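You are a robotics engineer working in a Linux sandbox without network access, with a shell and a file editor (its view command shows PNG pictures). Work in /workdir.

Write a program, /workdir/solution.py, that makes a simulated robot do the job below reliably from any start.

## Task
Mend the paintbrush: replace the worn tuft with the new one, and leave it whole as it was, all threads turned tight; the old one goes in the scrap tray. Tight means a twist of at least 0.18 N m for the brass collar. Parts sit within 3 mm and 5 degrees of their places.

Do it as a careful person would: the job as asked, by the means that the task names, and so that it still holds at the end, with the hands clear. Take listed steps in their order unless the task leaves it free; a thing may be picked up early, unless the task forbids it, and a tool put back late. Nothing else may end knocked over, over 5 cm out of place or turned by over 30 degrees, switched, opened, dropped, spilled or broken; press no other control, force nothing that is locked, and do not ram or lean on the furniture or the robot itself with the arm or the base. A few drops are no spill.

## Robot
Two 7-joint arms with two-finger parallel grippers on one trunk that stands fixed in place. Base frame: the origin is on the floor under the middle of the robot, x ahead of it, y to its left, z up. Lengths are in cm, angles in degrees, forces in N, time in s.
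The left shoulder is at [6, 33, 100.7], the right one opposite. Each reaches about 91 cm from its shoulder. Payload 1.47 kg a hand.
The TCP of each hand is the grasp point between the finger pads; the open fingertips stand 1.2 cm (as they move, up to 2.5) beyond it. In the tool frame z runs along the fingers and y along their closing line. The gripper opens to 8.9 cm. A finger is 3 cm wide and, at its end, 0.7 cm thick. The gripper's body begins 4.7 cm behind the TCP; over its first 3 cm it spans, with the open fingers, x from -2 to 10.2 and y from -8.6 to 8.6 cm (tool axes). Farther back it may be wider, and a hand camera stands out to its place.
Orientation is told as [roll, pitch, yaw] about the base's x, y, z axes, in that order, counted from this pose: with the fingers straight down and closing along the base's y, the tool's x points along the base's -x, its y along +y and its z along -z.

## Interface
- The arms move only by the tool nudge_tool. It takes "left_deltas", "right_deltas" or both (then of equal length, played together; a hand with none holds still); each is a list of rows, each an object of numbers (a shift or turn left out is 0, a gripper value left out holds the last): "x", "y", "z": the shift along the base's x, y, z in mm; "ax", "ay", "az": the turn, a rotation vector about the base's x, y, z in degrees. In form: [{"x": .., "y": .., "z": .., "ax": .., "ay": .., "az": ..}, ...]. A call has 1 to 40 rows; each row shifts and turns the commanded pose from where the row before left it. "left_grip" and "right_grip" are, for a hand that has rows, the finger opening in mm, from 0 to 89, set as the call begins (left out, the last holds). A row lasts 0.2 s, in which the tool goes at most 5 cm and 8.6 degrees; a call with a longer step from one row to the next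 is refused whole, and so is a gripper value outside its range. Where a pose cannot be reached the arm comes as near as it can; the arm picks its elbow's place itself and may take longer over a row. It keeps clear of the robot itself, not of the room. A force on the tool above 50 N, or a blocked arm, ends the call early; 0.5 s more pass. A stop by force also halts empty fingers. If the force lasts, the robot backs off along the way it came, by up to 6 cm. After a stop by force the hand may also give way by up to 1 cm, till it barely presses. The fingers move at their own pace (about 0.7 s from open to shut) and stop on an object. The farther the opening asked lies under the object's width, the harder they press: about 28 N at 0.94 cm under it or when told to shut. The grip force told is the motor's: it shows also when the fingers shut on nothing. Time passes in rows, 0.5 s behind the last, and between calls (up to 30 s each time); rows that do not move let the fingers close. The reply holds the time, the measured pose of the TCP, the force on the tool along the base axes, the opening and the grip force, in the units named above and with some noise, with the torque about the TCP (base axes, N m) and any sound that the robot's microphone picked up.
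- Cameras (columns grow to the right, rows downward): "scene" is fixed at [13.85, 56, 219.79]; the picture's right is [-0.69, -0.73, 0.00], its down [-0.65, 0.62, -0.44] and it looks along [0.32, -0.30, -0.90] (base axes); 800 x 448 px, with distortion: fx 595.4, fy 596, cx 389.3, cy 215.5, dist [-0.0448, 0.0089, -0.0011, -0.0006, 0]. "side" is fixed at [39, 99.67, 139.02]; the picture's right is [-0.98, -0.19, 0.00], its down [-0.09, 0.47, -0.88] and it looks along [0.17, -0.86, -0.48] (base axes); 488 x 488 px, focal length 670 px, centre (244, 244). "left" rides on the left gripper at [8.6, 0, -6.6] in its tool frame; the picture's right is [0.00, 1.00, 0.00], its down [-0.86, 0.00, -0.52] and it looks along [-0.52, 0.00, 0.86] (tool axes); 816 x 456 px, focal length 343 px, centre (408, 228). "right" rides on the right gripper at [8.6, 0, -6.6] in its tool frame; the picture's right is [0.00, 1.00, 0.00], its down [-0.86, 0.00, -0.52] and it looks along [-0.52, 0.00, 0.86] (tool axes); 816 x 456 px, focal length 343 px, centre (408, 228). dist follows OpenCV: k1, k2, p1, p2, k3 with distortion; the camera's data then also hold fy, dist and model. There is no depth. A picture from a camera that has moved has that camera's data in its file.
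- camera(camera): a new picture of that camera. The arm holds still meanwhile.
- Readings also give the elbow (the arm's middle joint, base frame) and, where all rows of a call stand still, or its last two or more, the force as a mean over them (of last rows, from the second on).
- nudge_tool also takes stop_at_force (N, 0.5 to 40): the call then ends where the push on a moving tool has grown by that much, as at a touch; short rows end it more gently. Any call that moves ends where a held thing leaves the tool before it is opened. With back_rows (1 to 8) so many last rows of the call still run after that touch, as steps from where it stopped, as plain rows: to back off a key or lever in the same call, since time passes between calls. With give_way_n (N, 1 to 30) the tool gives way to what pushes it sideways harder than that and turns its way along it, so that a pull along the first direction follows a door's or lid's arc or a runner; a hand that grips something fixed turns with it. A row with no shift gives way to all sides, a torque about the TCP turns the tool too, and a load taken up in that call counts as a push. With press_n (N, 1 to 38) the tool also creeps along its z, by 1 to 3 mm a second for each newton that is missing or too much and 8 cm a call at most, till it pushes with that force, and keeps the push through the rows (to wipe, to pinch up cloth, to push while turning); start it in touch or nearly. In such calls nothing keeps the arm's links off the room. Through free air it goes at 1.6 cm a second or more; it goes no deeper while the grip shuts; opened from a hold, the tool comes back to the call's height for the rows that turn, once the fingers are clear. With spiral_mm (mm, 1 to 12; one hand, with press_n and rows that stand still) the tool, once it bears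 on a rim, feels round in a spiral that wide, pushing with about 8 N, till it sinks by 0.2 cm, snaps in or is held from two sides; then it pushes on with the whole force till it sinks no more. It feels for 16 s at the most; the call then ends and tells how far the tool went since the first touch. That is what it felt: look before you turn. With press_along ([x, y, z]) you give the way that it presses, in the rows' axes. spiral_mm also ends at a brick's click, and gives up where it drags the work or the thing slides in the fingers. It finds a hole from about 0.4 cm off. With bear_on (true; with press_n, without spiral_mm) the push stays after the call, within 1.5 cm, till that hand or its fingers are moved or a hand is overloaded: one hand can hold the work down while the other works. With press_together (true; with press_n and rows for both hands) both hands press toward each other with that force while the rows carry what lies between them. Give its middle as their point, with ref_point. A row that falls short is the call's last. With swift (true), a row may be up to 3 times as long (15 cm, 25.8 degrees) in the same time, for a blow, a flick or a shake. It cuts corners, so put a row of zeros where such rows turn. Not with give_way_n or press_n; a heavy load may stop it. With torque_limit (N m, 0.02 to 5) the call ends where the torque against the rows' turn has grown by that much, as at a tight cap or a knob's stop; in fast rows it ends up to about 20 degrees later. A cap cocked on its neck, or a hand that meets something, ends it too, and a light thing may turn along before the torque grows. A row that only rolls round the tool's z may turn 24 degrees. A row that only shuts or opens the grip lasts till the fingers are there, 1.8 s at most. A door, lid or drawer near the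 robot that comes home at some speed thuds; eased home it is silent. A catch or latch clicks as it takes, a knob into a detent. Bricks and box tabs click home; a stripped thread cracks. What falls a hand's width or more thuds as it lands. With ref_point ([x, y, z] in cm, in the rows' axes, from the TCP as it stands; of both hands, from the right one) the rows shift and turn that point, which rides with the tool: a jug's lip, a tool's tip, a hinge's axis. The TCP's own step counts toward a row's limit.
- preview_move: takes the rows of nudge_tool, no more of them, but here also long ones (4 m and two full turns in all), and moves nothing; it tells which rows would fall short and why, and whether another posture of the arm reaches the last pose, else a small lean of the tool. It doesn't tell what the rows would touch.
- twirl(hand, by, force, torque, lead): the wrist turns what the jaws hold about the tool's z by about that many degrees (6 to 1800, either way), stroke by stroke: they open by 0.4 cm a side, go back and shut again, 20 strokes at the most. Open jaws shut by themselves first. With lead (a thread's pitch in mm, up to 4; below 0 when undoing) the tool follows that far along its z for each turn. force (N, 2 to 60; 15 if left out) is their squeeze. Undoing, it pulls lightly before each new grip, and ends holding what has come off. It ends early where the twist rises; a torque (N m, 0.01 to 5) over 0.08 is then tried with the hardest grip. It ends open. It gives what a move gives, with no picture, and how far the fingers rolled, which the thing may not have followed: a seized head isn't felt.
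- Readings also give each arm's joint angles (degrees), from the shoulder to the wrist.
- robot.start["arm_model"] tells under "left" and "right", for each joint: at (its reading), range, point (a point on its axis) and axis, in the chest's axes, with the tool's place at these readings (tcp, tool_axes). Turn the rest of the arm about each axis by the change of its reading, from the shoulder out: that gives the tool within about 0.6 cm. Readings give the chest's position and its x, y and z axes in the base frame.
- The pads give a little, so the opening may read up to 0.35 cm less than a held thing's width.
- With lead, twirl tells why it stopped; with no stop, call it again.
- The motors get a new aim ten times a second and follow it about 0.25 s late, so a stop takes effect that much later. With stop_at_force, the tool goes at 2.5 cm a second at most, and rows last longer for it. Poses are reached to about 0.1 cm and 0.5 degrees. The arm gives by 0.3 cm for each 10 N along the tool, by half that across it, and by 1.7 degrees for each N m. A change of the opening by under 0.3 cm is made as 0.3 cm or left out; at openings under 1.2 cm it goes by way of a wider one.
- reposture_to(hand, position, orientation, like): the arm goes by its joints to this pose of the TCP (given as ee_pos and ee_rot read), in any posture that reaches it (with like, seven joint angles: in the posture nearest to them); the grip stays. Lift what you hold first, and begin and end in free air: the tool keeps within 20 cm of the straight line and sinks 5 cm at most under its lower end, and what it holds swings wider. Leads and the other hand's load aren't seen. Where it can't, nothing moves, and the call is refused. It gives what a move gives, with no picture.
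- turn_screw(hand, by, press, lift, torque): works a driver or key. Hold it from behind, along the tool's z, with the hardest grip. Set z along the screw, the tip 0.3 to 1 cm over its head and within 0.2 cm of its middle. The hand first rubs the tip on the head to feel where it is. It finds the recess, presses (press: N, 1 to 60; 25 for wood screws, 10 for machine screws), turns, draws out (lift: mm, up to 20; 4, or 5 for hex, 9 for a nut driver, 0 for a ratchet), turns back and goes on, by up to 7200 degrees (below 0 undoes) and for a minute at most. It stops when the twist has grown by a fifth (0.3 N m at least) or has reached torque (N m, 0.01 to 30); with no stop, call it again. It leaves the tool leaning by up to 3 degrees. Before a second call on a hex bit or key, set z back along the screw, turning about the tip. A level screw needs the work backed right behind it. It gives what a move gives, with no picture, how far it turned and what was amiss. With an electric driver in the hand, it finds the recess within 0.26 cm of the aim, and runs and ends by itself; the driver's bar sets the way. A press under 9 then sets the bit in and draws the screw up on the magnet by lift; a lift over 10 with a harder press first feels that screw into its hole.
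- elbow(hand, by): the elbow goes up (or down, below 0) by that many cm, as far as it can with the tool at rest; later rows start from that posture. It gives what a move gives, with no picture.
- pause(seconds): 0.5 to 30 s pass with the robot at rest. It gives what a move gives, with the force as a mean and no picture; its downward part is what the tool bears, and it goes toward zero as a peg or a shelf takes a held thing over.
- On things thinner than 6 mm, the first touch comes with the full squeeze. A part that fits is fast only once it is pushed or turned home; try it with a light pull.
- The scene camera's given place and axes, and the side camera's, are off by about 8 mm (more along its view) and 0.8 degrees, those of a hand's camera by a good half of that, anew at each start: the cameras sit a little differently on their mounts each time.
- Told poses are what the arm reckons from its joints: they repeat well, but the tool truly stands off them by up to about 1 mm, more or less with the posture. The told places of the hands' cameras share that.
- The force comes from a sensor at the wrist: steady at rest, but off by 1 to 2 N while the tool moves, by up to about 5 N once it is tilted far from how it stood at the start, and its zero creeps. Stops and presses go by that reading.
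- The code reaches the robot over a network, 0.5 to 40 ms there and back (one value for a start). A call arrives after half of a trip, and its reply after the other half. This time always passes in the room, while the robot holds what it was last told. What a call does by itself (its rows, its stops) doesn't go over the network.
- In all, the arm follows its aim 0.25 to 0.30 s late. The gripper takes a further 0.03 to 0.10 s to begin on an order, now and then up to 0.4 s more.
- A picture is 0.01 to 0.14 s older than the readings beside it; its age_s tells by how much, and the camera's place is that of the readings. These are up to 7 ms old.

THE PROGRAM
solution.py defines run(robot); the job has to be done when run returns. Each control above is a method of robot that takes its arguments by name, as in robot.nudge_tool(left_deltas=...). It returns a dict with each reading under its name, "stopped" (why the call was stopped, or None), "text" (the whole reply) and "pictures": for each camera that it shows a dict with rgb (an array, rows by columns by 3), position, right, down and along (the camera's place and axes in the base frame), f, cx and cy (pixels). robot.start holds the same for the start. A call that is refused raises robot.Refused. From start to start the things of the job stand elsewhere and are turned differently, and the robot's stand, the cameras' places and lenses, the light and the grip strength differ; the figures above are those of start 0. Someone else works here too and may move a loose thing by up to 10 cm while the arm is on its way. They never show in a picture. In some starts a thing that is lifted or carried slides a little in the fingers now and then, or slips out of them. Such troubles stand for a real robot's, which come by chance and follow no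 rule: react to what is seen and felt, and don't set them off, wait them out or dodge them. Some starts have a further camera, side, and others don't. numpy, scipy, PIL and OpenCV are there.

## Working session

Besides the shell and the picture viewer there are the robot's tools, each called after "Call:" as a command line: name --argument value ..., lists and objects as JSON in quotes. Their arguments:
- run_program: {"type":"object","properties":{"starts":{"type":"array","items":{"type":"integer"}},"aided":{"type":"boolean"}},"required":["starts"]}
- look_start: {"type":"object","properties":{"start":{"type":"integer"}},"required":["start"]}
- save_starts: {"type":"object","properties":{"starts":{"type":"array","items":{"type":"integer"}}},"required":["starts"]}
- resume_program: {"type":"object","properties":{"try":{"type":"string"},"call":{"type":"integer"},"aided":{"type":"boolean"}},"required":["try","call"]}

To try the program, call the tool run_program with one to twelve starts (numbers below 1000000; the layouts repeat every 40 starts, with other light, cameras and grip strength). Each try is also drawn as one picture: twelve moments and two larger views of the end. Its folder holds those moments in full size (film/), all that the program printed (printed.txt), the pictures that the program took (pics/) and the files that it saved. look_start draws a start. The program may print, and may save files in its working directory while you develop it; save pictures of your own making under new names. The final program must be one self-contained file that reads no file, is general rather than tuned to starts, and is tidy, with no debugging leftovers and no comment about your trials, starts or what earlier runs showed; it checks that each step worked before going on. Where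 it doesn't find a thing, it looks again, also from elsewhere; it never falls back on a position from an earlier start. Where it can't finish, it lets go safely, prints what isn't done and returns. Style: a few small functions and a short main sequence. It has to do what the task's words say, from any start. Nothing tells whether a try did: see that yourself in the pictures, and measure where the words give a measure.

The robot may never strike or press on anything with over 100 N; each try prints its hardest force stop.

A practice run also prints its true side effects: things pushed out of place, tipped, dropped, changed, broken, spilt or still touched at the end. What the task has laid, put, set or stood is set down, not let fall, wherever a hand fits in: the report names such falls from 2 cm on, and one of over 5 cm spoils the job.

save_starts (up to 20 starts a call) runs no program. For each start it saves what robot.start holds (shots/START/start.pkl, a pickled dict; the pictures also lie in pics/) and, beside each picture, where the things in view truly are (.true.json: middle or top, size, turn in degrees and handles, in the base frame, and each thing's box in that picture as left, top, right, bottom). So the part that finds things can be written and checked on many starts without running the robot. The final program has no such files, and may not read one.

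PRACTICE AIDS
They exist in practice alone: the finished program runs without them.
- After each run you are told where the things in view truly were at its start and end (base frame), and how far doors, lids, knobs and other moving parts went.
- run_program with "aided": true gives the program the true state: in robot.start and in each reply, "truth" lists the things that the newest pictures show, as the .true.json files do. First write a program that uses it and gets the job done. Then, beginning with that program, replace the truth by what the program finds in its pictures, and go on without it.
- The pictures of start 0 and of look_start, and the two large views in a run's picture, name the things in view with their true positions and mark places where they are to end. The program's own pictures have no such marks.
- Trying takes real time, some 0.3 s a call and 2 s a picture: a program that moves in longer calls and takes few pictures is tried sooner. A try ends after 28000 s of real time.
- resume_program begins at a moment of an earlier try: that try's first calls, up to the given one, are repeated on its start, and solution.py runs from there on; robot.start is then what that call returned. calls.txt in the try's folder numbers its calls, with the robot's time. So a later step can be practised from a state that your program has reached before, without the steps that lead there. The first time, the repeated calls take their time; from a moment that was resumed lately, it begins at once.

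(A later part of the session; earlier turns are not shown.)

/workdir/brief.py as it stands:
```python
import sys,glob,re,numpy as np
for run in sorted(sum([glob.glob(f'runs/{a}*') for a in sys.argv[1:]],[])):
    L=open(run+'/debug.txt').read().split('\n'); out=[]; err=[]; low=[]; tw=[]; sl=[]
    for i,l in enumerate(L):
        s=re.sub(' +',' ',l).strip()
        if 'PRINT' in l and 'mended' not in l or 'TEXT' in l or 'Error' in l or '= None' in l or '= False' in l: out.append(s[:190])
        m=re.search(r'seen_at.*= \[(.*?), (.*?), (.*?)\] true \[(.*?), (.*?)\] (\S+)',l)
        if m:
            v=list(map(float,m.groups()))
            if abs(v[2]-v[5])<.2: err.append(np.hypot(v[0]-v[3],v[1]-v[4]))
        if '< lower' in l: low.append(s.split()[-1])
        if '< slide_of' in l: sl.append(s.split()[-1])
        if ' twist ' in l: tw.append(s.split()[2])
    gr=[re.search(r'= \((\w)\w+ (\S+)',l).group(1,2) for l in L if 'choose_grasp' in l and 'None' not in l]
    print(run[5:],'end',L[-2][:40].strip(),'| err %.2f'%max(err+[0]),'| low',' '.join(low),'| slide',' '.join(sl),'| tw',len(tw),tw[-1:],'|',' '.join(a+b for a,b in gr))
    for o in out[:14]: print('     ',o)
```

Call:
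run_program --starts '[38,41,46,48,52,54,59,62,66,70,72,79]' --aided true

```text
start 38: the program ran to its end; ended at 451 s after 294 calls; force stops 0; side effects: none; picture: runs/017_start38/film.png
truly, at the start (base frame, cm): new tuft middle [45.5, -12.9, 77.7], turned 150.0 degrees; twine bridle middle [60.0, 1.0, 87.9], turned -90.0 degrees; brass collar middle [60.0, 1.0, 85.8], turned -90.0 degrees; worn tuft middle [60.0, 1.0, 88.2], turned -90.0 degrees; scrap tray top [61.5, 20.0, 74.4], turned -93.0 degrees; paintbrush handle middle [60.0, 1.0, 79.9], turned -90.0 degrees
truly, at the end (base frame, cm): new tuft middle [60.0, 1.0, 88.2], turned 164.0 degrees; twine bridle middle [60.1, 1.1, 87.9], turned -90.0 degrees; brass collar middle [60.0, 1.0, 85.8], turned 68.0 degrees; worn tuft middle [61.5, 20.8, 78.1], turned -72.0 degrees; scrap tray top [61.5, 20.0, 74.4], turned -93.0 degrees; madder red t-shirt middle [48.2, 50.4, 76.6], its own corners (two of the hem, then the upper outer ends) [[50.0, 49.7, 74.1], [46.6, 55.5, 74.1], [44.4, 59.1, 74.5], [54.8, 43.1, 74.1]], the middle of its top edge [48.1, 61.9, 74.1], 24% lying open; brush stock middle [51.1, -43.0, 75.1], turned -90.0 degrees; locking peg middle [64.1, -45.1, 76.5], turned -90.0 degrees; short cane middle [68.7, -49.2, 77.8], turned -90.0 degrees; short cane middle [68.7, -45.1, 77.8], turned -90.0 degrees; locking peg middle [64.1, -36.9, 76.5], turned -90.0 degrees; short cane middle [68.7, -41.0, 77.8], turned -90.0 degrees; short cane middle [68.7, -36.9, 77.8], turned -90.0 degrees; short cane middle [68.7, -32.8, 77.8], turned -90.0 degrees; brush yoke middle [52.0, -78.0, 74.5], turned -87.0 degrees; rake brush leaflet middle [84.4, -60.0, 87.3],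 turned -90.0 degrees
The brush is mended.

start 41: the program ran to its end; ended at 502 s after 317 calls; force stops 0; side effects: none; picture: runs/017_start41/film.png
truly, at the start (base frame, cm): new tuft middle [66.2, -15.5, 77.7], turned -69.0 degrees; twine bridle middle [60.0, 6.0, 87.9], turned -90.0 degrees; brass collar middle [60.0, 6.0, 85.8], turned -90.0 degrees; worn tuft middle [60.0, 6.0, 88.2], turned -90.0 degrees; scrap tray top [62.7, 25.0, 74.4], turned -86.0 degrees; paintbrush handle middle [60.0, 6.0, 79.9], turned -90.0 degrees
truly, at the end (base frame, cm): new tuft middle [60.0, 6.0, 88.2], turned -40.0 degrees; twine bridle middle [59.9, 6.0, 87.9], turned -91.0 degrees; brass collar middle [60.0, 6.0, 85.8], turned 63.0 degrees; worn tuft middle [62.9, 25.8, 78.1], turned -70.0 degrees; scrap tray top [62.7, 25.0, 74.4], turned -86.0 degrees; madder red t-shirt middle [48.2, 55.4, 76.6], its own corners (two of the hem, then the upper outer ends) [[50.0, 54.6, 74.1], [46.6, 60.5, 74.1], [44.4, 64.1, 74.5], [54.8, 48.1, 74.1]], the middle of its top edge [48.2, 66.9, 74.1], 24% lying open; brush stock middle [51.1, -38.0, 75.1], turned -90.0 degrees; locking peg middle [64.1, -40.1, 76.5], turned -90.0 degrees; short cane middle [68.7, -44.2, 77.8], turned -90.0 degrees; short cane middle [68.7, -40.1, 77.8], turned -90.0 degrees; locking peg middle [64.1, -31.9, 76.5], turned -90.0 degrees; short cane middle [68.7, -36.0, 77.8], turned -90.0 degrees; short cane middle [68.7, -31.9, 77.8], turned -90.0 degrees; brush yoke middle [52.0, -73.0, 74.5], turned -87.0 degrees; short cane middle [68.7, -27.8, 77.8], turned -90.0 degrees; scrap tray middle [62.7, 25.0, 75.3], turned -86.0 degrees
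The brush is mended.

start 46: the program ran to its end; ended at 449 s after 289 calls; force stops 0; side effects: none; picture: runs/017_start46/film.png
truly, at the start (base frame, cm): new tuft middle [72.1, -24.6, 77.7], turned -165.0 degrees; twine bridle middle [65.0, -4.0, 87.9], turned -90.0 degrees; brass collar middle [65.0, -4.0, 85.8], turned -90.0 degrees; worn tuft middle [65.0, -4.0, 88.2], turned -90.0 degrees; scrap tray top [59.8, 12.1, 74.4], turned -93.0 degrees; paintbrush handle middle [65.0, -4.0, 79.9], turned -90.0 degrees; scrap tray middle [59.8, 12.1, 75.3], turned -93.0 degrees; brush stock middle [56.1, -48.0, 75.1], turned -90.0 degrees; locking peg middle [69.1, -41.9, 76.5], turned -90.0 degrees
truly, at the end (base frame, cm): new tuft middle [65.0, -4.0, 88.2], turned -146.0 degrees; twine bridle middle [64.9, -4.0, 87.9], turned -89.0 degrees; brass collar middle [65.0, -4.0, 85.8], turned -93.0 degrees; worn tuft middle [59.5, 12.6, 78.1], turned -77.0 degrees; scrap tray top [59.8, 12.1, 74.4], turned -93.0 degrees; madder red t-shirt middle [53.2, 45.4, 76.6], its own corners (two of the hem, then the upper outer ends) [[55.0, 44.7, 74.1], [51.6, 50.5, 74.1], [49.4, 54.1, 74.5], [59.8, 38.1, 74.1]], the middle of its top edge [53.2, 56.9, 74.1], 24% lying open; brush stock middle [56.1, -48.0, 75.1], turned -90.0 degrees; locking peg middle [69.1, -50.1, 76.5], turned -90.0 degrees; locking peg middle [69.1, -41.9, 76.5], turned -90.0 degrees; short cane middle [73.7, -50.1, 77.8], turned -90.0 degrees; short cane middle [73.7, -46.0, 77.8], turned -90.0 degrees; short cane middle [73.7, -54.2, 77.8], turned -90.0 degrees; short cane middle [73.7, -41.9, 77.8], turned -90.0 degrees; short cane middle [73.7, -37.8, 77.8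], turned -90.0 degrees; brush yoke middle [57.0, -83.0, 74.5], turned -87.0 degrees
The brush is mended.

start 48: the program ran to its end; ended at 479 s after 309 calls; force stops 0; side effects: none; picture: runs/017_start48/film.png
truly, at the start (base frame, cm): new tuft middle [59.4, -12.2, 77.7], turned 155.0 degrees; twine bridle middle [65.0, -4.0, 87.9], turned -90.0 degrees; brass collar middle [65.0, -4.0, 85.8], turned -90.0 degrees; worn tuft middle [65.0, -4.0, 88.2], turned -90.0 degrees; scrap tray top [68.5, 11.5, 74.4], turned -114.0 degrees; paintbrush handle middle [65.0, -4.0, 79.9], turned -90.0 degrees
truly, at the end (base frame, cm): new tuft middle [65.0, -4.0, 88.2], turned 67.0 degrees; twine bridle middle [65.1, -4.1, 87.9], turned -90.0 degrees; brass collar middle [65.0, -4.0, 85.8], turned -93.0 degrees; worn tuft middle [68.2, 11.8, 78.1], turned -83.0 degrees; scrap tray top [68.5, 11.5, 74.4], turned -114.0 degrees; madder red t-shirt middle [53.2, 45.4, 76.6], its own corners (two of the hem, then the upper outer ends) [[55.0, 44.6, 74.1], [51.6, 50.5, 74.1], [49.4, 54.1, 74.5], [59.8, 38.1, 74.1]], the middle of its top edge [53.2, 56.9, 74.1], 24% lying open; brush stock middle [56.1, -48.0, 75.1], turned -90.0 degrees; locking peg middle [69.1, -50.1, 76.5], turned -90.0 degrees; locking peg middle [69.1, -41.9, 76.5], turned -90.0 degrees; short cane middle [73.7, -50.1, 77.8], turned -90.0 degrees; short cane middle [73.7, -46.0, 77.8], turned -90.0 degrees; short cane middle [73.7, -54.2, 77.8], turned -90.0 degrees; short cane middle [73.7, -41.9, 77.8], turned -90.0 degrees; short cane middle [73.7, -37.8, 77.8], turned -90.0 degrees; brush yoke middle [57.0, -83.0, 74.5], turned -87.0 degrees
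The brush is mended.

start 52: the program ran to its end; ended at 483 s after 317 calls; force stops 0; side effects: none; picture: runs/017_start52/film.png
truly, at the start (base frame, cm): new tuft middle [56.6, 6.1, 77.7], turned -111.0 degrees; twine bridle middle [65.0, 1.0, 87.9], turned -90.0 degrees; brass collar middle [65.0, 1.0, 85.8], turned -90.0 degrees; worn tuft middle [65.0, 1.0, 88.2], turned -90.0 degrees; scrap tray top [59.7, 18.9, 74.4], turned -60.0 degrees; scrap tray middle [59.7, 18.9, 75.3], turned -60.0 degrees; paintbrush handle middle [65.0, 1.0, 79.9], turned -90.0 degrees; madder red t-shirt middle [53.2, 50.4, 76.6], its own corners (two of the hem, then the upper outer ends) [[55.0, 49.7, 74.1], [51.6, 55.5, 74.1], [49.4, 59.1, 74.5], [59.8, 43.1, 74.1]], the middle of its top edge [53.1, 61.9, 74.1], 24% lying open; brush stock middle [56.1, -43.0, 75.1], turned -90.0 degrees; locking peg middle [69.1, -36.9, 76.5], turned -90.0 degrees
truly, at the end (base frame, cm): new tuft middle [65.0, 1.0, 88.2], turned -115.0 degrees; twine bridle middle [64.9, 1.0, 87.9], turned -62.0 degrees; brass collar middle [65.0, 1.0, 85.8], turned 62.0 degrees; worn tuft middle [59.5, 19.5, 78.1], turned -76.0 degrees; scrap tray top [59.7, 18.9, 74.4], turned -60.0 degrees; madder red t-shirt middle [53.2, 50.4, 76.6], its own corners (two of the hem, then the upper outer ends) [[55.0, 49.7, 74.1], [51.6, 55.5, 74.1], [49.4, 59.1, 74.5], [59.8, 43.1, 74.1]], the middle of its top edge [53.1, 61.9, 74.1], 24% lying open; brush stock middle [56.1, -43.0, 75.1], turned -90.0 degrees; locking peg middle [69.1, -45.1, 76.5], turned -90.0 degrees; locking peg middle [69.1, -36.9, 76.5], turned -90.0 degrees; short cane middle [73.7, -49.2, 77.8],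 turned -90.0 degrees; short cane middle [73.7, -45.1, 77.8], turned -90.0 degrees; short cane middle [73.7, -41.0, 77.8], turned -90.0 degrees; short cane middle [73.7, -36.9, 77.8], turned -90.0 degrees; short cane middle [73.7, -32.8, 77.8], turned -90.0 degrees; brush yoke middle [57.0, -78.0, 74.5], turned -87.0 degrees; scrap tray middle [59.7, 18.9, 75.3], turned -60.0 degrees
Trying again: the twine bridle is not where it was.
The brush is mended.

start 54: the program ran to its end; ended at 211 s after 126 calls; force stops 0; side effects: none; picture: runs/017_start54/film.png
truly, at the start (base frame, cm): new tuft middle [58.5, -14.4, 77.7], turned 121.0 degrees; twine bridle middle [65.0, 1.0, 87.9], turned -90.0 degrees; brass collar middle [65.0, 1.0, 85.8], turned -90.0 degrees; worn tuft middle [65.0, 1.0, 88.2], turned -90.0 degrees; scrap tray top [54.8, 15.8, 74.4], turned -123.0 degrees; scrap tray middle [54.8, 15.8, 75.3], turned -123.0 degrees; paintbrush handle middle [65.0, 1.0, 79.9], turned -90.0 degrees; madder red t-shirt middle [53.2, 50.4, 76.6], its own corners (two of the hem, then the upper outer ends) [[55.0, 49.7, 74.1], [51.6, 55.5, 74.1], [49.4, 59.1, 74.5], [59.8, 43.1, 74.1]], the middle of its top edge [53.1, 61.9, 74.1], 24% lying open
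truly, at the end (base frame, cm): new tuft middle [58.5, -14.4, 77.7], turned 121.0 degrees; clamp ring middle [50.0, -14.9, 74.4], turned -88.0 degrees; twine bridle middle [54.1, 1.1, 74.9], turned -78.0 degrees; brass collar middle [55.0, -6.9, 75.1], turned 146.0 degrees; worn tuft middle [65.0, 1.0, 88.2], turned -90.0 degrees; scrap tray top [54.8, 15.8, 74.4], turned -123.0 degrees; madder red t-shirt middle [53.2, 50.4, 76.6], its own corners (two of the hem, then the upper outer ends) [[55.0, 49.7, 74.1], [51.6, 55.5, 74.1], [49.4, 59.1, 74.5], [59.8, 43.1, 74.1]], the middle of its top edge [53.1, 61.9, 74.1], 24% lying open; brush stock middle [56.1, -43.0, 75.1], turned -90.0 degrees; locking peg middle [69.1, -45.1, 76.5], turned -90.0 degrees; locking peg middle [69.1, -36.9, 76.5], turned -90.0 degrees; short cane middle [73.7, -49.2, 77.8], turned -90.0 degrees; short cane middle [73.7, -45.1, 77.8], turned -90.0 degrees; short cane middle [73.7, -41.0, 77.8], turned -90.0 degrees; short cane middle [73.7, -36.9, 77.8], turned -90.0 degrees; short cane middle [73.7, -32.8, 77.8], turned -90.0 degrees; brush yoke middle [57.0, -78.0, 74.5], turned -87.0 degrees
Trying again: the clamp ring doesn't stand where it was put.
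Trying again: the clamp ring is not where it was.
Trying again: the clamp ring is not where it was.
Stopped: the clamp ring is out of reach. Not done: take off the clamp ring; put the worn tuft in the scrap tray; set in the new tuft; put back the clamp ring; screw on the brass collar; put back the twine bridle.

start 59: the program ran to its end; ended at 495 s after 336 calls; force stops 0; side effects: none; picture: runs/017_start59/film.png
truly, at the start (base frame, cm): new tuft middle [47.8, -12.3, 77.7], turned -159.0 degrees; twine bridle middle [60.0, -9.0, 87.9], turned -90.0 degrees; brass collar middle [60.0, -9.0, 85.8], turned -90.0 degrees; worn tuft middle [60.0, -9.0, 88.2], turned -90.0 degrees; scrap tray top [64.7, 5.1, 74.4], turned -94.0 degrees; paintbrush handle middle [60.0, -9.0, 79.9], turned -90.0 degrees
truly, at the end (base frame, cm): new tuft middle [60.0, -9.0, 88.2], turned -164.0 degrees; twine bridle middle [60.0, -9.0, 87.9], turned -141.0 degrees; brass collar middle [60.0, -9.0, 85.8], turned -86.0 degrees; worn tuft middle [64.8, 5.7, 78.1], turned -82.0 degrees; scrap tray top [64.7, 5.1, 74.4], turned -94.0 degrees; madder red t-shirt middle [48.2, 40.4, 76.6], its own corners (two of the hem, then the upper outer ends) [[50.0, 39.7, 74.1], [46.6, 45.5, 74.1], [44.4, 49.1, 74.5], [54.8, 33.1, 74.1]], the middle of its top edge [48.2, 51.9, 74.1], 24% lying open; brush stock middle [51.1, -53.0, 75.1], turned -90.0 degrees; locking peg middle [64.1, -46.9, 76.5], turned -90.0 degrees; locking peg middle [64.1, -55.1, 76.5], turned -90.0 degrees; short cane middle [68.7, -51.0, 77.8], turned -90.0 degrees; short cane middle [68.7, -46.9, 77.8], turned -90.0 degrees; short cane middle [68.7, -55.1, 77.8], turned -90.0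 degrees; short cane middle [68.7, -42.8, 77.8], turned -90.0 degrees; short cane middle [68.7, -59.2, 77.8], turned -90.0 degrees; rake brush leaflet middle [84.4, -70.0, 87.3], turned -90.0 degrees
Trying again: the clamp ring is not where it was.
Trying again: the brass collar is not where it was.
The brush is mended.

start 62: the program ran to its end; ended at 575 s after 417 calls; force stops 0; side effects: none; picture: runs/017_start62/film.png
truly, at the start (base frame, cm): new tuft middle [57.8, -25.0, 77.7], turned 107.0 degrees; twine bridle middle [60.0, 1.0, 87.9], turned -90.0 degrees; brass collar middle [60.0, 1.0, 85.8], turned -90.0 degrees; worn tuft middle [60.0, 1.0, 88.2], turned -90.0 degrees; scrap tray top [57.1, 18.2, 74.4], turned -114.0 degrees; paintbrush handle middle [60.0, 1.0, 79.9], turned -90.0 degrees; scrap tray middle [57.1, 18.2, 75.3], turned -114.0 degrees; locking peg middle [64.1, -36.9, 76.5], turned -90.0 degrees; short cane middle [68.7, -32.8, 77.8], turned -90.0 degrees; brush stock middle [51.1, -43.0, 75.1], turned -90.0 degrees; short cane middle [68.7, -36.9, 77.8], turned -90.0 degrees
truly, at the end (base frame, cm): new tuft middle [60.0, 1.0, 88.2], turned 133.0 degrees; twine bridle middle [59.9, 1.0, 87.9], turned -89.0 degrees; brass collar middle [60.0, 1.0, 85.8], turned 61.0 degrees; worn tuft middle [57.1, 18.8, 78.1], turned -75.0 degrees; scrap tray top [57.1, 18.2, 74.4], turned -114.0 degrees; madder red t-shirt middle [48.2, 50.4, 76.6], its own corners (two of the hem, then the upper outer ends) [[50.0, 49.7, 74.1], [46.6, 55.5, 74.1], [44.4, 59.1, 74.5], [54.8, 43.1, 74.1]], the middle of its top edge [48.1, 61.9, 74.1], 24% lying open; brush stock middle [51.1, -43.0, 75.1], turned -90.0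 degrees; locking peg middle [64.1, -45.1, 76.5], turned -90.0 degrees; short cane middle [68.7, -49.2, 77.8], turned -90.0 degrees; short cane middle [68.7, -45.1, 77.8], turned -90.0 degrees; locking peg middle [64.1, -36.9, 76.5], turned -90.0 degrees; short cane middle [68.7, -41.0, 77.8], turned -90.0 degrees; short cane middle [68.7, -36.9, 77.8], turned -90.0 degrees; short cane middle [68.7, -32.8, 77.8], turned -90.0 degrees; brush yoke middle [52.0, -78.0, 74.5], turned -87.0 degrees; rake brush leaflet middle [84.4, -60.0, 87.3], turned -90.0 degrees
The brush is mended.

start 66: the program ran to its end; ended at 442 s after 281 calls; force stops 0; side effects: none; picture: runs/017_start66/film.png
truly, at the start (base frame, cm): new tuft middle [50.9, -8.0, 77.7], turned 85.0 degrees; twine bridle middle [65.0, -9.0, 87.9], turned -90.0 degrees; brass collar middle [65.0, -9.0, 85.8], turned -90.0 degrees; worn tuft middle [65.0, -9.0, 88.2], turned -90.0 degrees; scrap tray top [56.5, 6.4, 74.4], turned -76.0 degrees; scrap tray middle [56.5, 6.4, 75.3], turned -76.0 degrees; paintbrush handle middle [65.0, -9.0, 79.9], turned -90.0 degrees
truly, at the end (base frame, cm): new tuft middle [65.0, -9.0, 88.2], turned 73.0 degrees; twine bridle middle [65.0, -8.9, 87.9], turned -119.0 degrees; brass collar middle [65.0, -9.0, 85.8], turned -97.0 degrees; worn tuft middle [56.1, 7.0, 78.1], turned -74.0 degrees; scrap tray top [56.5, 6.4, 74.4], turned -76.0 degrees; madder red t-shirt middle [53.2, 40.4, 76.6], its own corners (two of the hem, then the upper outer ends) [[55.0, 39.7, 74.1], [51.6, 45.5, 74.1], [49.4, 49.1, 74.5], [59.8, 33.1, 74.1]], the middle of its top edge [53.2, 51.9, 74.1], 24% lying open; brush stock middle [56.1, -53.0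, 75.1], turned -90.0 degrees; locking peg middle [69.1, -46.9, 76.5], turned -90.0 degrees; locking peg middle [69.1, -55.1, 76.5], turned -90.0 degrees; short cane middle [73.7, -51.0, 77.8], turned -90.0 degrees; short cane middle [73.7, -46.9, 77.8], turned -90.0 degrees; short cane middle [73.7, -55.1, 77.8], turned -90.0 degrees; short cane middle [73.7, -42.8, 77.8], turned -90.0 degrees; short cane middle [73.7, -59.2, 77.8], turned -90.0 degrees
The brush is mended.

start 70: the program ran to its end; ended at 455 s after 292 calls; force stops 0; side effects: none; picture: runs/017_start70/film.png
truly, at the start (base frame, cm): new tuft middle [66.3, -3.8, 77.7], turned -147.0 degrees; twine bridle middle [60.0, -9.0, 87.9], turned -90.0 degrees; brass collar middle [60.0, -9.0, 85.8], turned -90.0 degrees; worn tuft middle [60.0, -9.0, 88.2], turned -90.0 degrees; scrap tray top [56.6, 9.2, 74.4], turned -71.0 degrees; paintbrush handle middle [60.0, -9.0, 79.9], turned -90.0 degrees; scrap tray middle [56.6, 9.2, 75.3], turned -71.0 degrees; madder red t-shirt middle [48.2, 40.4, 76.6], its own corners (two of the hem, then the upper outer ends) [[50.0, 39.7, 74.1], [46.6, 45.5, 74.1], [44.4, 49.1, 74.5], [54.8, 33.1, 74.1]], the middle of its top edge [48.2, 51.9, 74.1], 24% lying open
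truly, at the end (base frame, cm): new tuft middle [60.0, -9.0, 88.2], turned -12.0 degrees; twine bridle middle [60.0, -9.0, 87.9], turned -81.0 degrees; brass collar middle [60.0, -9.0, 85.8], turned -95.0 degrees; worn tuft middle [56.5, 9.8, 78.1], turned -75.0 degrees; scrap tray top [56.6, 9.2, 74.4], turned -71.0 degrees; madder red t-shirt middle [48.2, 40.4, 76.6], its own corners (two of the hem, then the upper outer ends) [[50.0, 39.7, 74.1], [46.6, 45.5, 74.1], [44.4, 49.1, 74.5], [54.8, 33.1, 74.1]], the middle of its top edge [48.2, 51.9, 74.1], 24% lying open; brush stock middle [51.1, -53.0, 75.1], turned -90.0 degrees; locking peg middle [64.1, -46.9, 76.5], turned -90.0 degrees; locking peg middle [64.1, -55.1, 76.5], turned -90.0 degrees; short cane middle [68.7, -51.0, 77.8], turned -90.0 degrees; short cane middle [68.7, -46.9, 77.8], turned -90.0 degrees; short cane middle [68.7, -55.1, 77.8], turned -90.0 degrees; short cane middle [68.7, -42.8, 77.8], turned -90.0 degrees; short cane middle [68.7, -59.2, 77.8], turned -90.0 degrees; rake brush leaflet middle [84.4, -70.0, 87.3], turned -90.0 degrees
The brush is mended.

start 72: the program ran to its end; ended at 501 s after 317 calls; force stops 0; side effects: none; picture: runs/017_start72/film.png
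truly, at the start (base frame, cm): new tuft middle [69.2, -13.5, 77.7], turned 96.0 degrees; twine bridle middle [65.0, 1.0, 87.9], turned -90.0 degrees; brass collar middle [65.0, 1.0, 85.8], turned -90.0 degrees; worn tuft middle [65.0, 1.0, 88.2], turned -90.0 degrees; scrap tray top [59.5, 17.7, 74.4], turned -99.0 degrees; paintbrush handle middle [65.0, 1.0, 79.9], turned -90.0 degrees; scrap tray middle [59.5, 17.7, 75.3], turned -99.0 degrees
truly, at the end (base frame, cm): new tuft middle [65.0, 1.0, 88.2], turned 107.0 degrees; twine bridle middle [64.9, 1.1, 87.9], turned -91.0 degrees; brass collar middle [65.0, 1.0, 85.8], turned 62.0 degrees; worn tuft middle [59.2, 18.2, 78.1], turned -77.0 degrees; scrap tray top [59.5, 17.7, 74.4], turned -99.0 degrees; madder red t-shirt middle [53.2, 50.4, 76.6], its own corners (two of the hem, then the upper outer ends) [[55.0, 49.6, 74.1], [51.6, 55.5, 74.1], [49.4, 59.1, 74.5], [59.8, 43.1, 74.1]], the middle of its top edge [53.2, 61.9, 74.1], 24% lying open; brush stock middle [56.1, -43.0, 75.1], turned -90.0 degrees; locking peg middle [69.1, -45.1, 76.5], turned -90.0 degrees; locking peg middle [69.1, -36.9, 76.5], turned -90.0 degrees; short cane middle [73.7, -49.2, 77.8], turned -90.0 degrees; short cane middle [73.7, -45.1, 77.8], turned -90.0 degrees; short cane middle [73.7, -41.0, 77.8], turned -90.0 degrees; short cane middle [73.7, -36.9, 77.8], turned -90.0 degrees; short cane middle [73.7, -32.8, 77.8], turned -90.0 degrees; brush yoke middle [57.0, -78.0, 74.5], turned -87.0 degrees; scrap tray middle [59.5, 17.7, 75.3], turned -99.0 degrees
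The brush is mended.

start 79: the program ran to its end; ended at 517 s after 333 calls; force stops 0; side effects: none; picture: runs/017_start79/film.png
truly, at the start (base frame, cm): new tuft middle [69.0, -6.9, 77.7], turned 72.0 degrees; twine bridle middle [65.0, 1.0, 87.9], turned -90.0 degrees; brass collar middle [65.0, 1.0, 85.8], turned -90.0 degrees; worn tuft middle [65.0, 1.0, 88.2], turned -90.0 degrees; scrap tray top [62.9, 17.3, 74.4], turned -104.0 degrees; paintbrush handle middle [65.0, 1.0, 79.9], turned -90.0 degrees; scrap tray middle [62.9, 17.3, 75.3], turned -104.0 degrees
truly, at the end (base frame, cm): new tuft middle [65.0, 1.0, 88.2], turned -23.0 degrees; twine bridle middle [65.0, 1.0, 87.9], turned -90.0 degrees; brass collar middle [65.0, 1.0, 85.8], turned 63.0 degrees; worn tuft middle [63.0, 18.1, 78.1], turned -76.0 degrees; scrap tray top [62.9, 17.3, 74.4], turned -104.0 degrees; madder red t-shirt middle [53.2, 50.4, 76.6], its own corners (two of the hem, then the upper outer ends) [[55.0, 49.7, 74.1], [51.6, 55.5, 74.1], [49.4, 59.1, 74.5], [59.8, 43.1, 74.1]], the middle of its top edge [53.1, 61.9, 74.1], 24% lying open; brush stock middle [56.1, -43.0, 75.1], turned -90.0 degrees; locking peg middle [69.1, -45.1, 76.5], turned -90.0 degrees; locking peg middle [69.1, -36.9, 76.5], turned -90.0 degrees; short cane middle [73.7, -49.2, 77.8], turned -90.0 degrees; short cane middle [73.7, -45.1, 77.8], turned -90.0 degrees; short cane middle [73.7, -41.0, 77.8], turned -90.0 degrees; short cane middle [73.7, -36.9, 77.8], turned -90.0 degrees; short cane middle [73.7, -32.8, 77.8], turned -90.0 degrees; brush yoke middle [57.0, -78.0, 74.5], turned -87.0 degrees; rake brush leaflet middle [89.4, -60.0, 87.3],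 turned -90.0 degrees
Trying again: the right hand doesn't reach [64.6  1.  95.9].
The brush is mended.
```

```bash
cd /workdir && python brief.py 017
```

```text
017_start38 end 447.4  PRINT The brush is mended. | err 0.21 | low -0.05 -0.04 -0.04 0.01 0.04 -0.01 -0.04 -0.08 | slide  | tw 19 ['0.36'] | l0 l0 l0 l0 l0 l0 l0
017_start41 end 499.0  PRINT The brush is mended. | err 0.15 | low 0.03 0.32 -0.02 0.11 -0.02 0.04 -0.03 -0.04 | slide  | tw 27 ['0.36'] | l0 l0 l0 r0 l0 l0 l0
017_start46 end 446.2  PRINT The brush is mended. | err 0.24 | low -0.01 -0.00 0.02 0.04 -0.02 -0.08 0.16 0.01 | slide  | tw 13 ['0.35'] | r0 r0 r-12 r0 r0 r0 r0
017_start48 end 475.8  PRINT The brush is mended. | err 0.22 | low 0.00 0.06 -0.03 -0.06 0.82 0.83 0.84 0.03 -0.01 1.32 1.39 -0.06 0.01 | slide  | tw 13 ['0.31'] | r0 r0 r-24 r0 r0 r0 r0
017_start52 end 479.6  PRINT The brush is mended. | err 0.23 | low 0.03 0.06 -0.02 -0.02 -0.01 0.00 -0.03 -0.02 | slide  | tw 27 ['0.35'] | l0 l0 l0 l0 l0 l0 l0 l0
      440.2 < seen_at twine bridle [54.01, -2.05, 74.0] 1.20 = None true [48.5, 5.1] 74.0 tilt 0
      440.2 PRINT Trying again: the twine bridle is not where it was.
017_start54 end 207.8  PRINT Stopped: the clamp ring is | err 0.12 | low -0.04 0.02 -0.06 | slide  | tw 0 [] | l0 l0 l0 l0
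      186.1 < seen_at clamp ring [50.01, -14.91, 74.0] 1.20 = None true [50.0, -14.9] 74.0 tilt 0
      186.1 PRINT Trying again: the clamp ring doesn't stand where it was put.
      189.3 < spot_part clamp ring () = None true [50.0, -14.9] 74.0 tilt 0
      198.9 < seen_at clamp ring [61.01, 31.89, 74.0] 1.20 = None
      198.9 PRINT Trying again: the clamp ring is not where it was.
      204.8 < seen_at clamp ring [51.01, 31.89, 74.0] 1.20 = None
      204.8 PRINT Trying again: the clamp ring is not where it was.
      207.8 < choose_grasp clamp ring [50.01, -14.91, 74.0] = None
      207.8 < choose_grasp clamp ring [50.01, -14.91, 74.0] = None
      207.8 PRINT Stopped: the clamp ring is out of reach. Not done: take off the clamp ring; put the worn tuft in the scrap tray; set in the new tuft; put back the clamp ring; screw on the brass 
017_start59 end 491.8  PRINT The brush is mended. | err 0.17 | low 0.00 0.01 0.05 0.01 0.06 -0.04 1.15 -0.13 -0.05 | slide  | tw 27 ['0.32'] | r0 r0 r-12 r0 r0 r0 r0 r0 r0
      248.0 < seen_at clamp ring [47.03, -20.91, 74.0] 1.20 = None true [47.0, -20.8] 74.0 tilt 0
      248.0 PRINT Trying again: the clamp ring is not where it was.
      302.1 < seen_at brass collar [52.06, 4.18, 74.0] 1.20 = None true [55.4, 9.0] 74.0 tilt 0
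      302.1 PRINT Trying again: the brass collar is not where it was.
017_start62 end 572.2  PRINT The brush is mended. | err 0.24 | low 0.01 0.01 0.07 -0.01 0.82 0.81 0.81 0.80 0.80 0.81 0.81 0.80 0.79 0.80 0.83 0.55 0.80 0.80 0.81 0.80 0.82 0.80 0.80 0.81 0.04 0.00 0.02 0.04 | slide  | tw 25 ['0.34'] | l0 l0 l0 r0 l0 l0 l0
017_start66 end 439.4  PRINT The brush is mended. | err 0.26 | low -0.09 -0.02 -0.02 0.03 0.10 -0.09 0.32 -0.04 | slide  | tw 15 ['0.34'] | r0 r0 r0 r0 r0 r0 r0
017_start70 end 452.0  PRINT The brush is mended. | err 0.18 | low -0.02 0.02 0.05 0.02 0.79 0.04 -0.06 0.90 -0.01 | slide  | tw 13 ['0.32'] | r0 r0 r0 r0 r0 r0 r0
017_start72 end 497.0  PRINT The brush is mended. | err 0.16 | low 0.02 0.04 -0.03 -0.03 0.00 0.01 -0.02 -0.09 | slide  | tw 27 ['0.32'] | l0 l0 l0 r-12 l0 l0 l0
017_start79 end 513.5  PRINT The brush is mended. | err 0.16 | low 0.02 0.01 0.00 0.06 0.03 0.81 0.02 0.08 1.45 0.02 -0.07 | slide  | tw 13 ['0.34'] | l0 l0 l0 r-12 l0 l0 l0 l0
      247.1 PRINT Trying again: the right hand doesn't reach [64.6 1. 95.9].
```

```bash
cd /workdir && ls && cat build.sh && cat part_head.py part_vision.py part_scene.py
```

```text
__pycache__
aided.py
brief.py
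build.sh
colours.py
dev.py
ds.pkl
ds.py
ds2.py
e1.py
e2.py
e3.py
e4.py
e5.py
e6.py
e7.py
e8.py
evalfit.py
evalscene.py
final.py
layouts.py
lib0.py
mkds.py
mont.py
ortho.py
part_bench.py
part_hand.py
part_head.py
part_scene.py
part_vision.py
pics
pp.sh
prof.py
runs
screws.py
shots
slides.py
solution.py
start0
summ.py
t1.py
v
vw.py
#!/bin/bash
# build.sh [dev [inject file]]
cat part_head.py part_vision.py part_scene.py part_hand.py part_bench.py > final.py
if [ "$1" = dev ]; then cat final.py dev.py $2 > solution.py; else cp final.py solution.py; fi
python -m py_compile solution.py && wc -l solution.py
"""Mend the paintbrush: strip it, scrap the worn tuft and build it up again round the new one.

Lengths are in cm and angles in degrees, in the base frame. A part's foot is the middle of its
lower face when it stands upright.
"""
from collections import namedtuple

import cv2
import numpy as np
from scipy.optimize import least_squares
from scipy.spatial.transform import Rotation

UP = np.array([0.0, 0.0, 1.0])
TABLE = 74.0
BLOCK = np.array([3.8, 4.8, 5.0])  # half length, half width and height of the brush's block
SCREWS = np.array([[2.8 * x, 3.8 * y, 5.0] for x in (-1, 1) for y in (-1, 1)])
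TRAY = np.array([6.0, 5.0, 2.6])  # half length, half width and height
TRAY_FLOOR = 0.4
PITCH = 0.15  # of the collar's thread
THREAD = 0.47  # how much higher the collar rests when it is undone
TWIST = 0.3  # N m, well over the 0.18 that counts as tight
TRIES = 5

# Middle and spread of log brightness, log red/green and log green/blue, against the table's grey.
GREY = (-0.1, 0.0, 0.01), (0.5, 0.06, 0.06)
PAPER = (0.5, 0.03, 0.07), (0.3, 0.08, 0.08)
IVORY = (0.3, 0.045, 0.15), (0.55, 0.07, 0.075)
BRASS = (-0.2, 0.26, 1.0), (1.2, 0.2, 0.45)
TWINE = (-0.3, 0.2, 0.44), (0.8, 0.09, 0.22)
STRAW = (-0.42, 0.12, 0.4), (0.8, 0.08, 0.17)
MAROON = (-1.35, 0.63, 0.19), (0.9, 0.33, 0.22)
BLACK = (-1.3, 0.06, 0.06), (0.6, 0.2, 0.2)
BROWN = (-0.45, 0.24, 0.24), (0.5, 0.09, 0.1)
BLUE = (-0.3, -0.31, -0.3), (0.7, 0.2, 0.17)

# seat: height of the foot over the table when mounted; tips: height of the fingertips over the
# foot in a grip; snag: a part that stops this far over its seat has landed on a rim; bodies:
# cylinders (radius, bottom, top, colour); rims: edges (radius, height, half of the arc in sight).
Part = namedtuple("Part", "name width height seat tips snag bodies rims")
CUP = Part("handle", 3.7, 1.4, 9.9, 0.0, 0.0, ((1.85, 0.0, 1.4, BRASS),),
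           ((1.6, 1.37, 180), (1.82, 0.0, 70)))
TUFT_RIMS = (1.48, 0.14, 70), (1.5, 1.15, 110)
WORN = Part("worn tuft", 2.05, 7.4, 10.5, 3.6, 0.45,
            ((1.5, 0.0, 1.2, BLACK), (1.0, 1.8, 6.6, MAROON)), TUFT_RIMS)
NEW = Part("new tuft", 2.05, 7.4, 10.5, 3.6, 0.45,
           ((1.5, 0.0, 1.2, BLACK), (1.0, 1.8, 6.6, STRAW)), TUFT_RIMS)
RING = Part("clamp ring", 3.6, 0.9, 11.7, 0.15, 1.0, ((1.8, 0.0, 0.9, IVORY),),
            ((1.13, 0.92, 180), (1.8, 0.9, 180), (1.8, 0.06, 70)))
COLLAR = Part("brass collar", 4.5, 2.3, 10.7, 0.65, 1.0, ((2.27, 0.0, 2.3, BRASS),),
              ((1.18, 2.3, 180), (2.27, 2.3, 180), (2.2, 0.0, 70)))
BRIDLE = Part("twine bridle", 3.2, 1.8, 13.0, 0.35, 1.0, ((1.6, 0.0, 1.8, TWINE),),
              ((1.12, 1.81, 180), (1.46, 1.83, 180), (1.55, 0.13, 70)))


class Setback(Exception):
    """A step went wrong and may be tried again."""


class Failure(Exception):
    """The job cannot be finished."""


def unit(vectors):
    return vectors / (np.linalg.norm(vectors, axis=-1, keepdims=True) + 1e-9)


def level(angles):
    """Level unit vectors at these headings."""
    angles = np.radians(angles)
    return np.stack([np.cos(angles), np.sin(angles), np.zeros_like(angles)], -1)


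def grid(*ranges):
    return np.stack(np.meshgrid(*ranges, indexing="ij"), -1).reshape(-1, len(ranges)).astype(float)


# Sideways offsets at which a part is tried when it lands on a rim.
FEELING = np.concatenate([radius * level(np.arange(count) * 360 / count + 100 * radius)
                          for radius, count in ((0.0, 1), (0.09, 5), (0.18, 9), (0.28, 12))])

# ---------------------------------------------------------------- seeing

class View:
    """One picture of a hand's camera, in colours relative to the table's grey."""

    def __init__(self, picture, grey=None):
        self.picture = picture
        self.aim(np.zeros(6), np.zeros(3))
        rgb = cv2.GaussianBlur(np.asarray(picture["rgb"], np.float32), (0, 0), 0.8)
        self.grey = self.table_colour(rgb) if grey is None else grey
        red, green, blue = np.moveaxis(np.log((rgb + 6) / (self.grey + 6)), -1, 0)
        self.features = np.dstack([(red + green + blue) / 3, red - green, green - blue])
        self.slopes = [cv2.Sobel(np.log(rgb + 12), -1, *order) / 8 for order in ((1, 0), (0, 1))]
        self.masks = {}

    def table_colour(self, rgb):
        """The commonest colour of the table's top before the robot."""
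        seen = self.sample(cv2.blur(rgb, (5, 5)), grid(np.arange(44, 70), np.arange(-25, 25), [TABLE]))
        seen = seen[seen.min(-1) > 0]
        shade = np.log(seen) @ np.array([[0.0, 0.15, 0.0], [1, -1, 0], [0, 1, -1]]).T
        alike = np.linalg.norm(shade[:, None] - shade, axis=-1) < 0.04
        return np.median(seen[alike[alike.sum(1).argmax()]], axis=0)

    def aim(self, mount, bias):
        """Correct the told pose by the error of the camera's mount and that of the arm."""
        told = np.array([self.picture[axis] for axis in ("right", "down", "along")])
        self.axes = Rotation.from_rotvec(mount[3:]).as_matrix() @ told
        self.origin = np.array(self.picture["position"]) - mount[:3] @ self.axes - bias
        return self

    def project(self, points):
        local = (points - self.origin) @ self.axes.T
        centre = self.picture["cx"], self.picture["cy"]
        return local[..., :2] / np.maximum(local[..., 2:], 0.1) * self.picture["f"] + centre

    def sample(self, image, points):
        pixels = self.project(points).astype(np.float32).reshape(-1, points.shape[-2], 2)
        values = cv2.remap(image, pixels, None, cv2.INTER_LINEAR)
        return values.reshape(points.shape[:-1] + image.shape[2:])

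    def mask(self, colour):
        """How well each pixel fits the colour, from 0 to 1."""
        if colour not in self.masks:
            distance = (((self.features - colour[0]) / colour[1]) ** 2).sum(-1)
            self.masks[colour] = (1 / (1 + distance ** 3)).astype(np.float32)
        return self.masks[colour]

    def share(self, colour, points):
        return self.sample(self.mask(colour), points).mean(-1)


def colour_score(view, part, feet, axis=UP):
    """How well the part's colours fill its outline, and end there, if it had these feet."""
    scores = []
    for radius, bottom, top, colour in part.bodies:
        middles = feet[:, None] + axis * (bottom + top) / 2
        sight = unit(middles - view.origin)
        across = unit(np.cross(sight, axis))
        turn = level(np.arange(7.5, 360, 15))
        outward = turn[:, :1] * across + turn[:, 1:2] * np.cross(sight, across)
        along = (outward @ axis)[..., None]
        outline = (middles + radius * unit(outward - along * axis)
                   + np.clip(along * 3, -1, 1) * axis * (top - bottom) / 2)
        scores.append(view.share(colour, outline - 0.3 * outward)
                      - 0.7 * view.share(colour, outline + 0.4 * outward))
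    return np.prod(np.maximum(scores, 0), axis=0) ** (1 / len(scores))


def edge_score(view, part, feet):
    """How much contrast lies along the rims of the upright part, if it had these feet."""
    towards = view.origin - feet.mean(0)
    heading = np.degrees(np.arctan2(towards[1], towards[0]))
    spokes = [(radius * level(heading + np.arange(-arc, arc + 1, 8.0)), height)
              for radius, height, arc in part.rims]
    rims = np.concatenate([spoke + height * UP for spoke, height in spokes])
    ahead = feet.mean(0) + rims + 0.01 * np.cross(UP, rims)
    tangents = unit(view.project(ahead) - view.project(feet.mean(0) + rims))
    slope_x, slope_y = (view.sample(slope, feet[:, None] + rims) for slope in view.slopes)
    contrast = np.linalg.norm(slope_x * tangents[:, 1:] - slope_y * tangents[:, :1], axis=-1)
    return (contrast / (contrast + 0.1)).mean(-1)


def climb(score, start, spans, rounds=3):
    """The best place within the spans (vectors) round start, by ever finer grids."""
    steps = grid(*[np.linspace(-1, 1, 11)] * len(spans)) @ np.array(spans)
    for k in range(rounds):
        trials = start + steps / 4 ** k
        values = score(trials)
        start = trials[values.argmax()]
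    return start, values.max()


def fit(view, part, guess, reach, rise=0.0):
    """Foot and colour score of an upright part within reach of the guess, and rise of its height."""
    flat = np.eye(3)[:2]
    sight = unit(guess - view.origin)
    depth = [sight / abs(sight[2])] if rise else []
    rough = [*flat * reach, *np.multiply(depth, rise)]
    foot, _ = climb(lambda feet: colour_score(view, part, feet), guess, rough, 2)
    fine = [*flat * min(reach, 0.35), *np.multiply(depth, min(rise, 0.5))]
    foot, _ = climb(lambda feet: edge_score(view, part, feet), foot, fine)
    return foot, colour_score(view, part, foot[None])[0]


def find_block(views):
    """Middle of the brown block that has the collar standing over it, or None."""
    spots = grid(np.arange(42, 78, 0.5), np.arange(-28, 28, 0.5), [TABLE])
    top = grid(np.linspace(-3.3, 3.3, 5), np.linspace(-4.3, 4.3, 6), [BLOCK[2]])
    scores = np.max([view.share(BROWN, spots[:, None] + top)
                     * colour_score(view, COLLAR, spots + COLLAR.seat * UP) for view in views], axis=0)
    return spots[scores.argmax()] if scores.max() > 0.15 else None


def find_screws(view):
    """Pixels of small round brass spots on brown wood."""
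    brass = (view.mask(BRASS) > 0.4).astype(np.uint8)
    wood = cv2.blur(view.mask(BROWN), (27, 27))
    _, _, stats, middles = cv2.connectedComponentsWithStats(brass)
    return np.array([(u, v) for (u, v), (_, _, width, height, area) in zip(middles[1:], stats[1:])
                     if 0.6 * width * height < area < 400 and area > 12
                     and wood[int(v), int(u)] > 0.25]).reshape(-1, 2)


def calibrate(views, block):
    """Error of the camera's mount, and the block's middle as this arm reckons it, from the block's
    screws; None if too few of them agree."""
    def screws(view, values):
        return view.aim(values[:6], np.zeros(3)).project(SCREWS + [*values[6:], TABLE])

    def misfit(values):
        errors = [(screws(view, values)[which] - pixels).ravel() for view, which, pixels in pairs]
        return np.concatenate([*errors, values[:3] / 0.8, values[3:6] / 0.012])

    seen = [(view, find_screws(view)) for view in views]
    values = np.array([0, 0, 0, 0, 0, 0, *block[:2]])
    for gate in (28, 14, 6, 3):
        pairs = []
        for view, pixels in seen:
            if len(pixels):
                apart = np.linalg.norm(screws(view, values)[:, None] - pixels, axis=-1)
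                near = apart.min(1) < gate
                pairs.append((view, near, pixels[apart.argmin(1)[near]]))
        values = least_squares(misfit, values, loss="soft_l1", x_scale="jac").x
    if sum(near.sum() for _, near, _ in pairs) < 9:
        return None
    return values[:6], np.array([*values[6:], TABLE])


def find_tray(views, block):
    """Middle and heading of the blue tray, or None unless most of it is seen."""
    xs, ys = np.arange(-28, 22, 0.25), np.arange(-36, 36, 0.25)
    points = block + grid(xs, ys, [TRAY[2] / 2]).reshape(len(xs), len(ys), 3)
    blue = np.max([view.sample(view.mask(BLUE), points) for view in views], axis=0) > 0.5
    _, labels, stats, _ = cv2.connectedComponentsWithStats(blue.astype(np.uint8))
    if len(stats) < 2:
        return None
    patch = points[labels == 1 + stats[1:, cv2.CC_STAT_AREA].argmax()]
    middle, sides, heading = cv2.minAreaRect(patch[:, :2].astype(np.float32))
    if not (9 < min(sides) and 11 < max(sides) < 17):
        return None
    return np.array([*middle, TABLE]), heading + 90 * (sides[1] > sides[0])


def find_leaflet(views, block):
    """A point on the line where the leaflet stands on the table, and the way to its back."""
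    lines = grid(np.arange(6, 30, 0.25), np.arange(-20, 20.5))
    back = level(lines[:, 1])[:, None]
    points = block + lines[:, :1, None] * back + np.cross(UP, back) * np.arange(-20, 21.0)[:, None]
    scores = sum((view.sample(view.mask(PAPER), points + 0.7 * back)
                  * view.sample(view.mask(GREY), points - 0.7 * back)).mean(-1) for view in views)
    best = scores.argmax()
    return block + lines[best, 0] * back[best, 0], back[best, 0]
```

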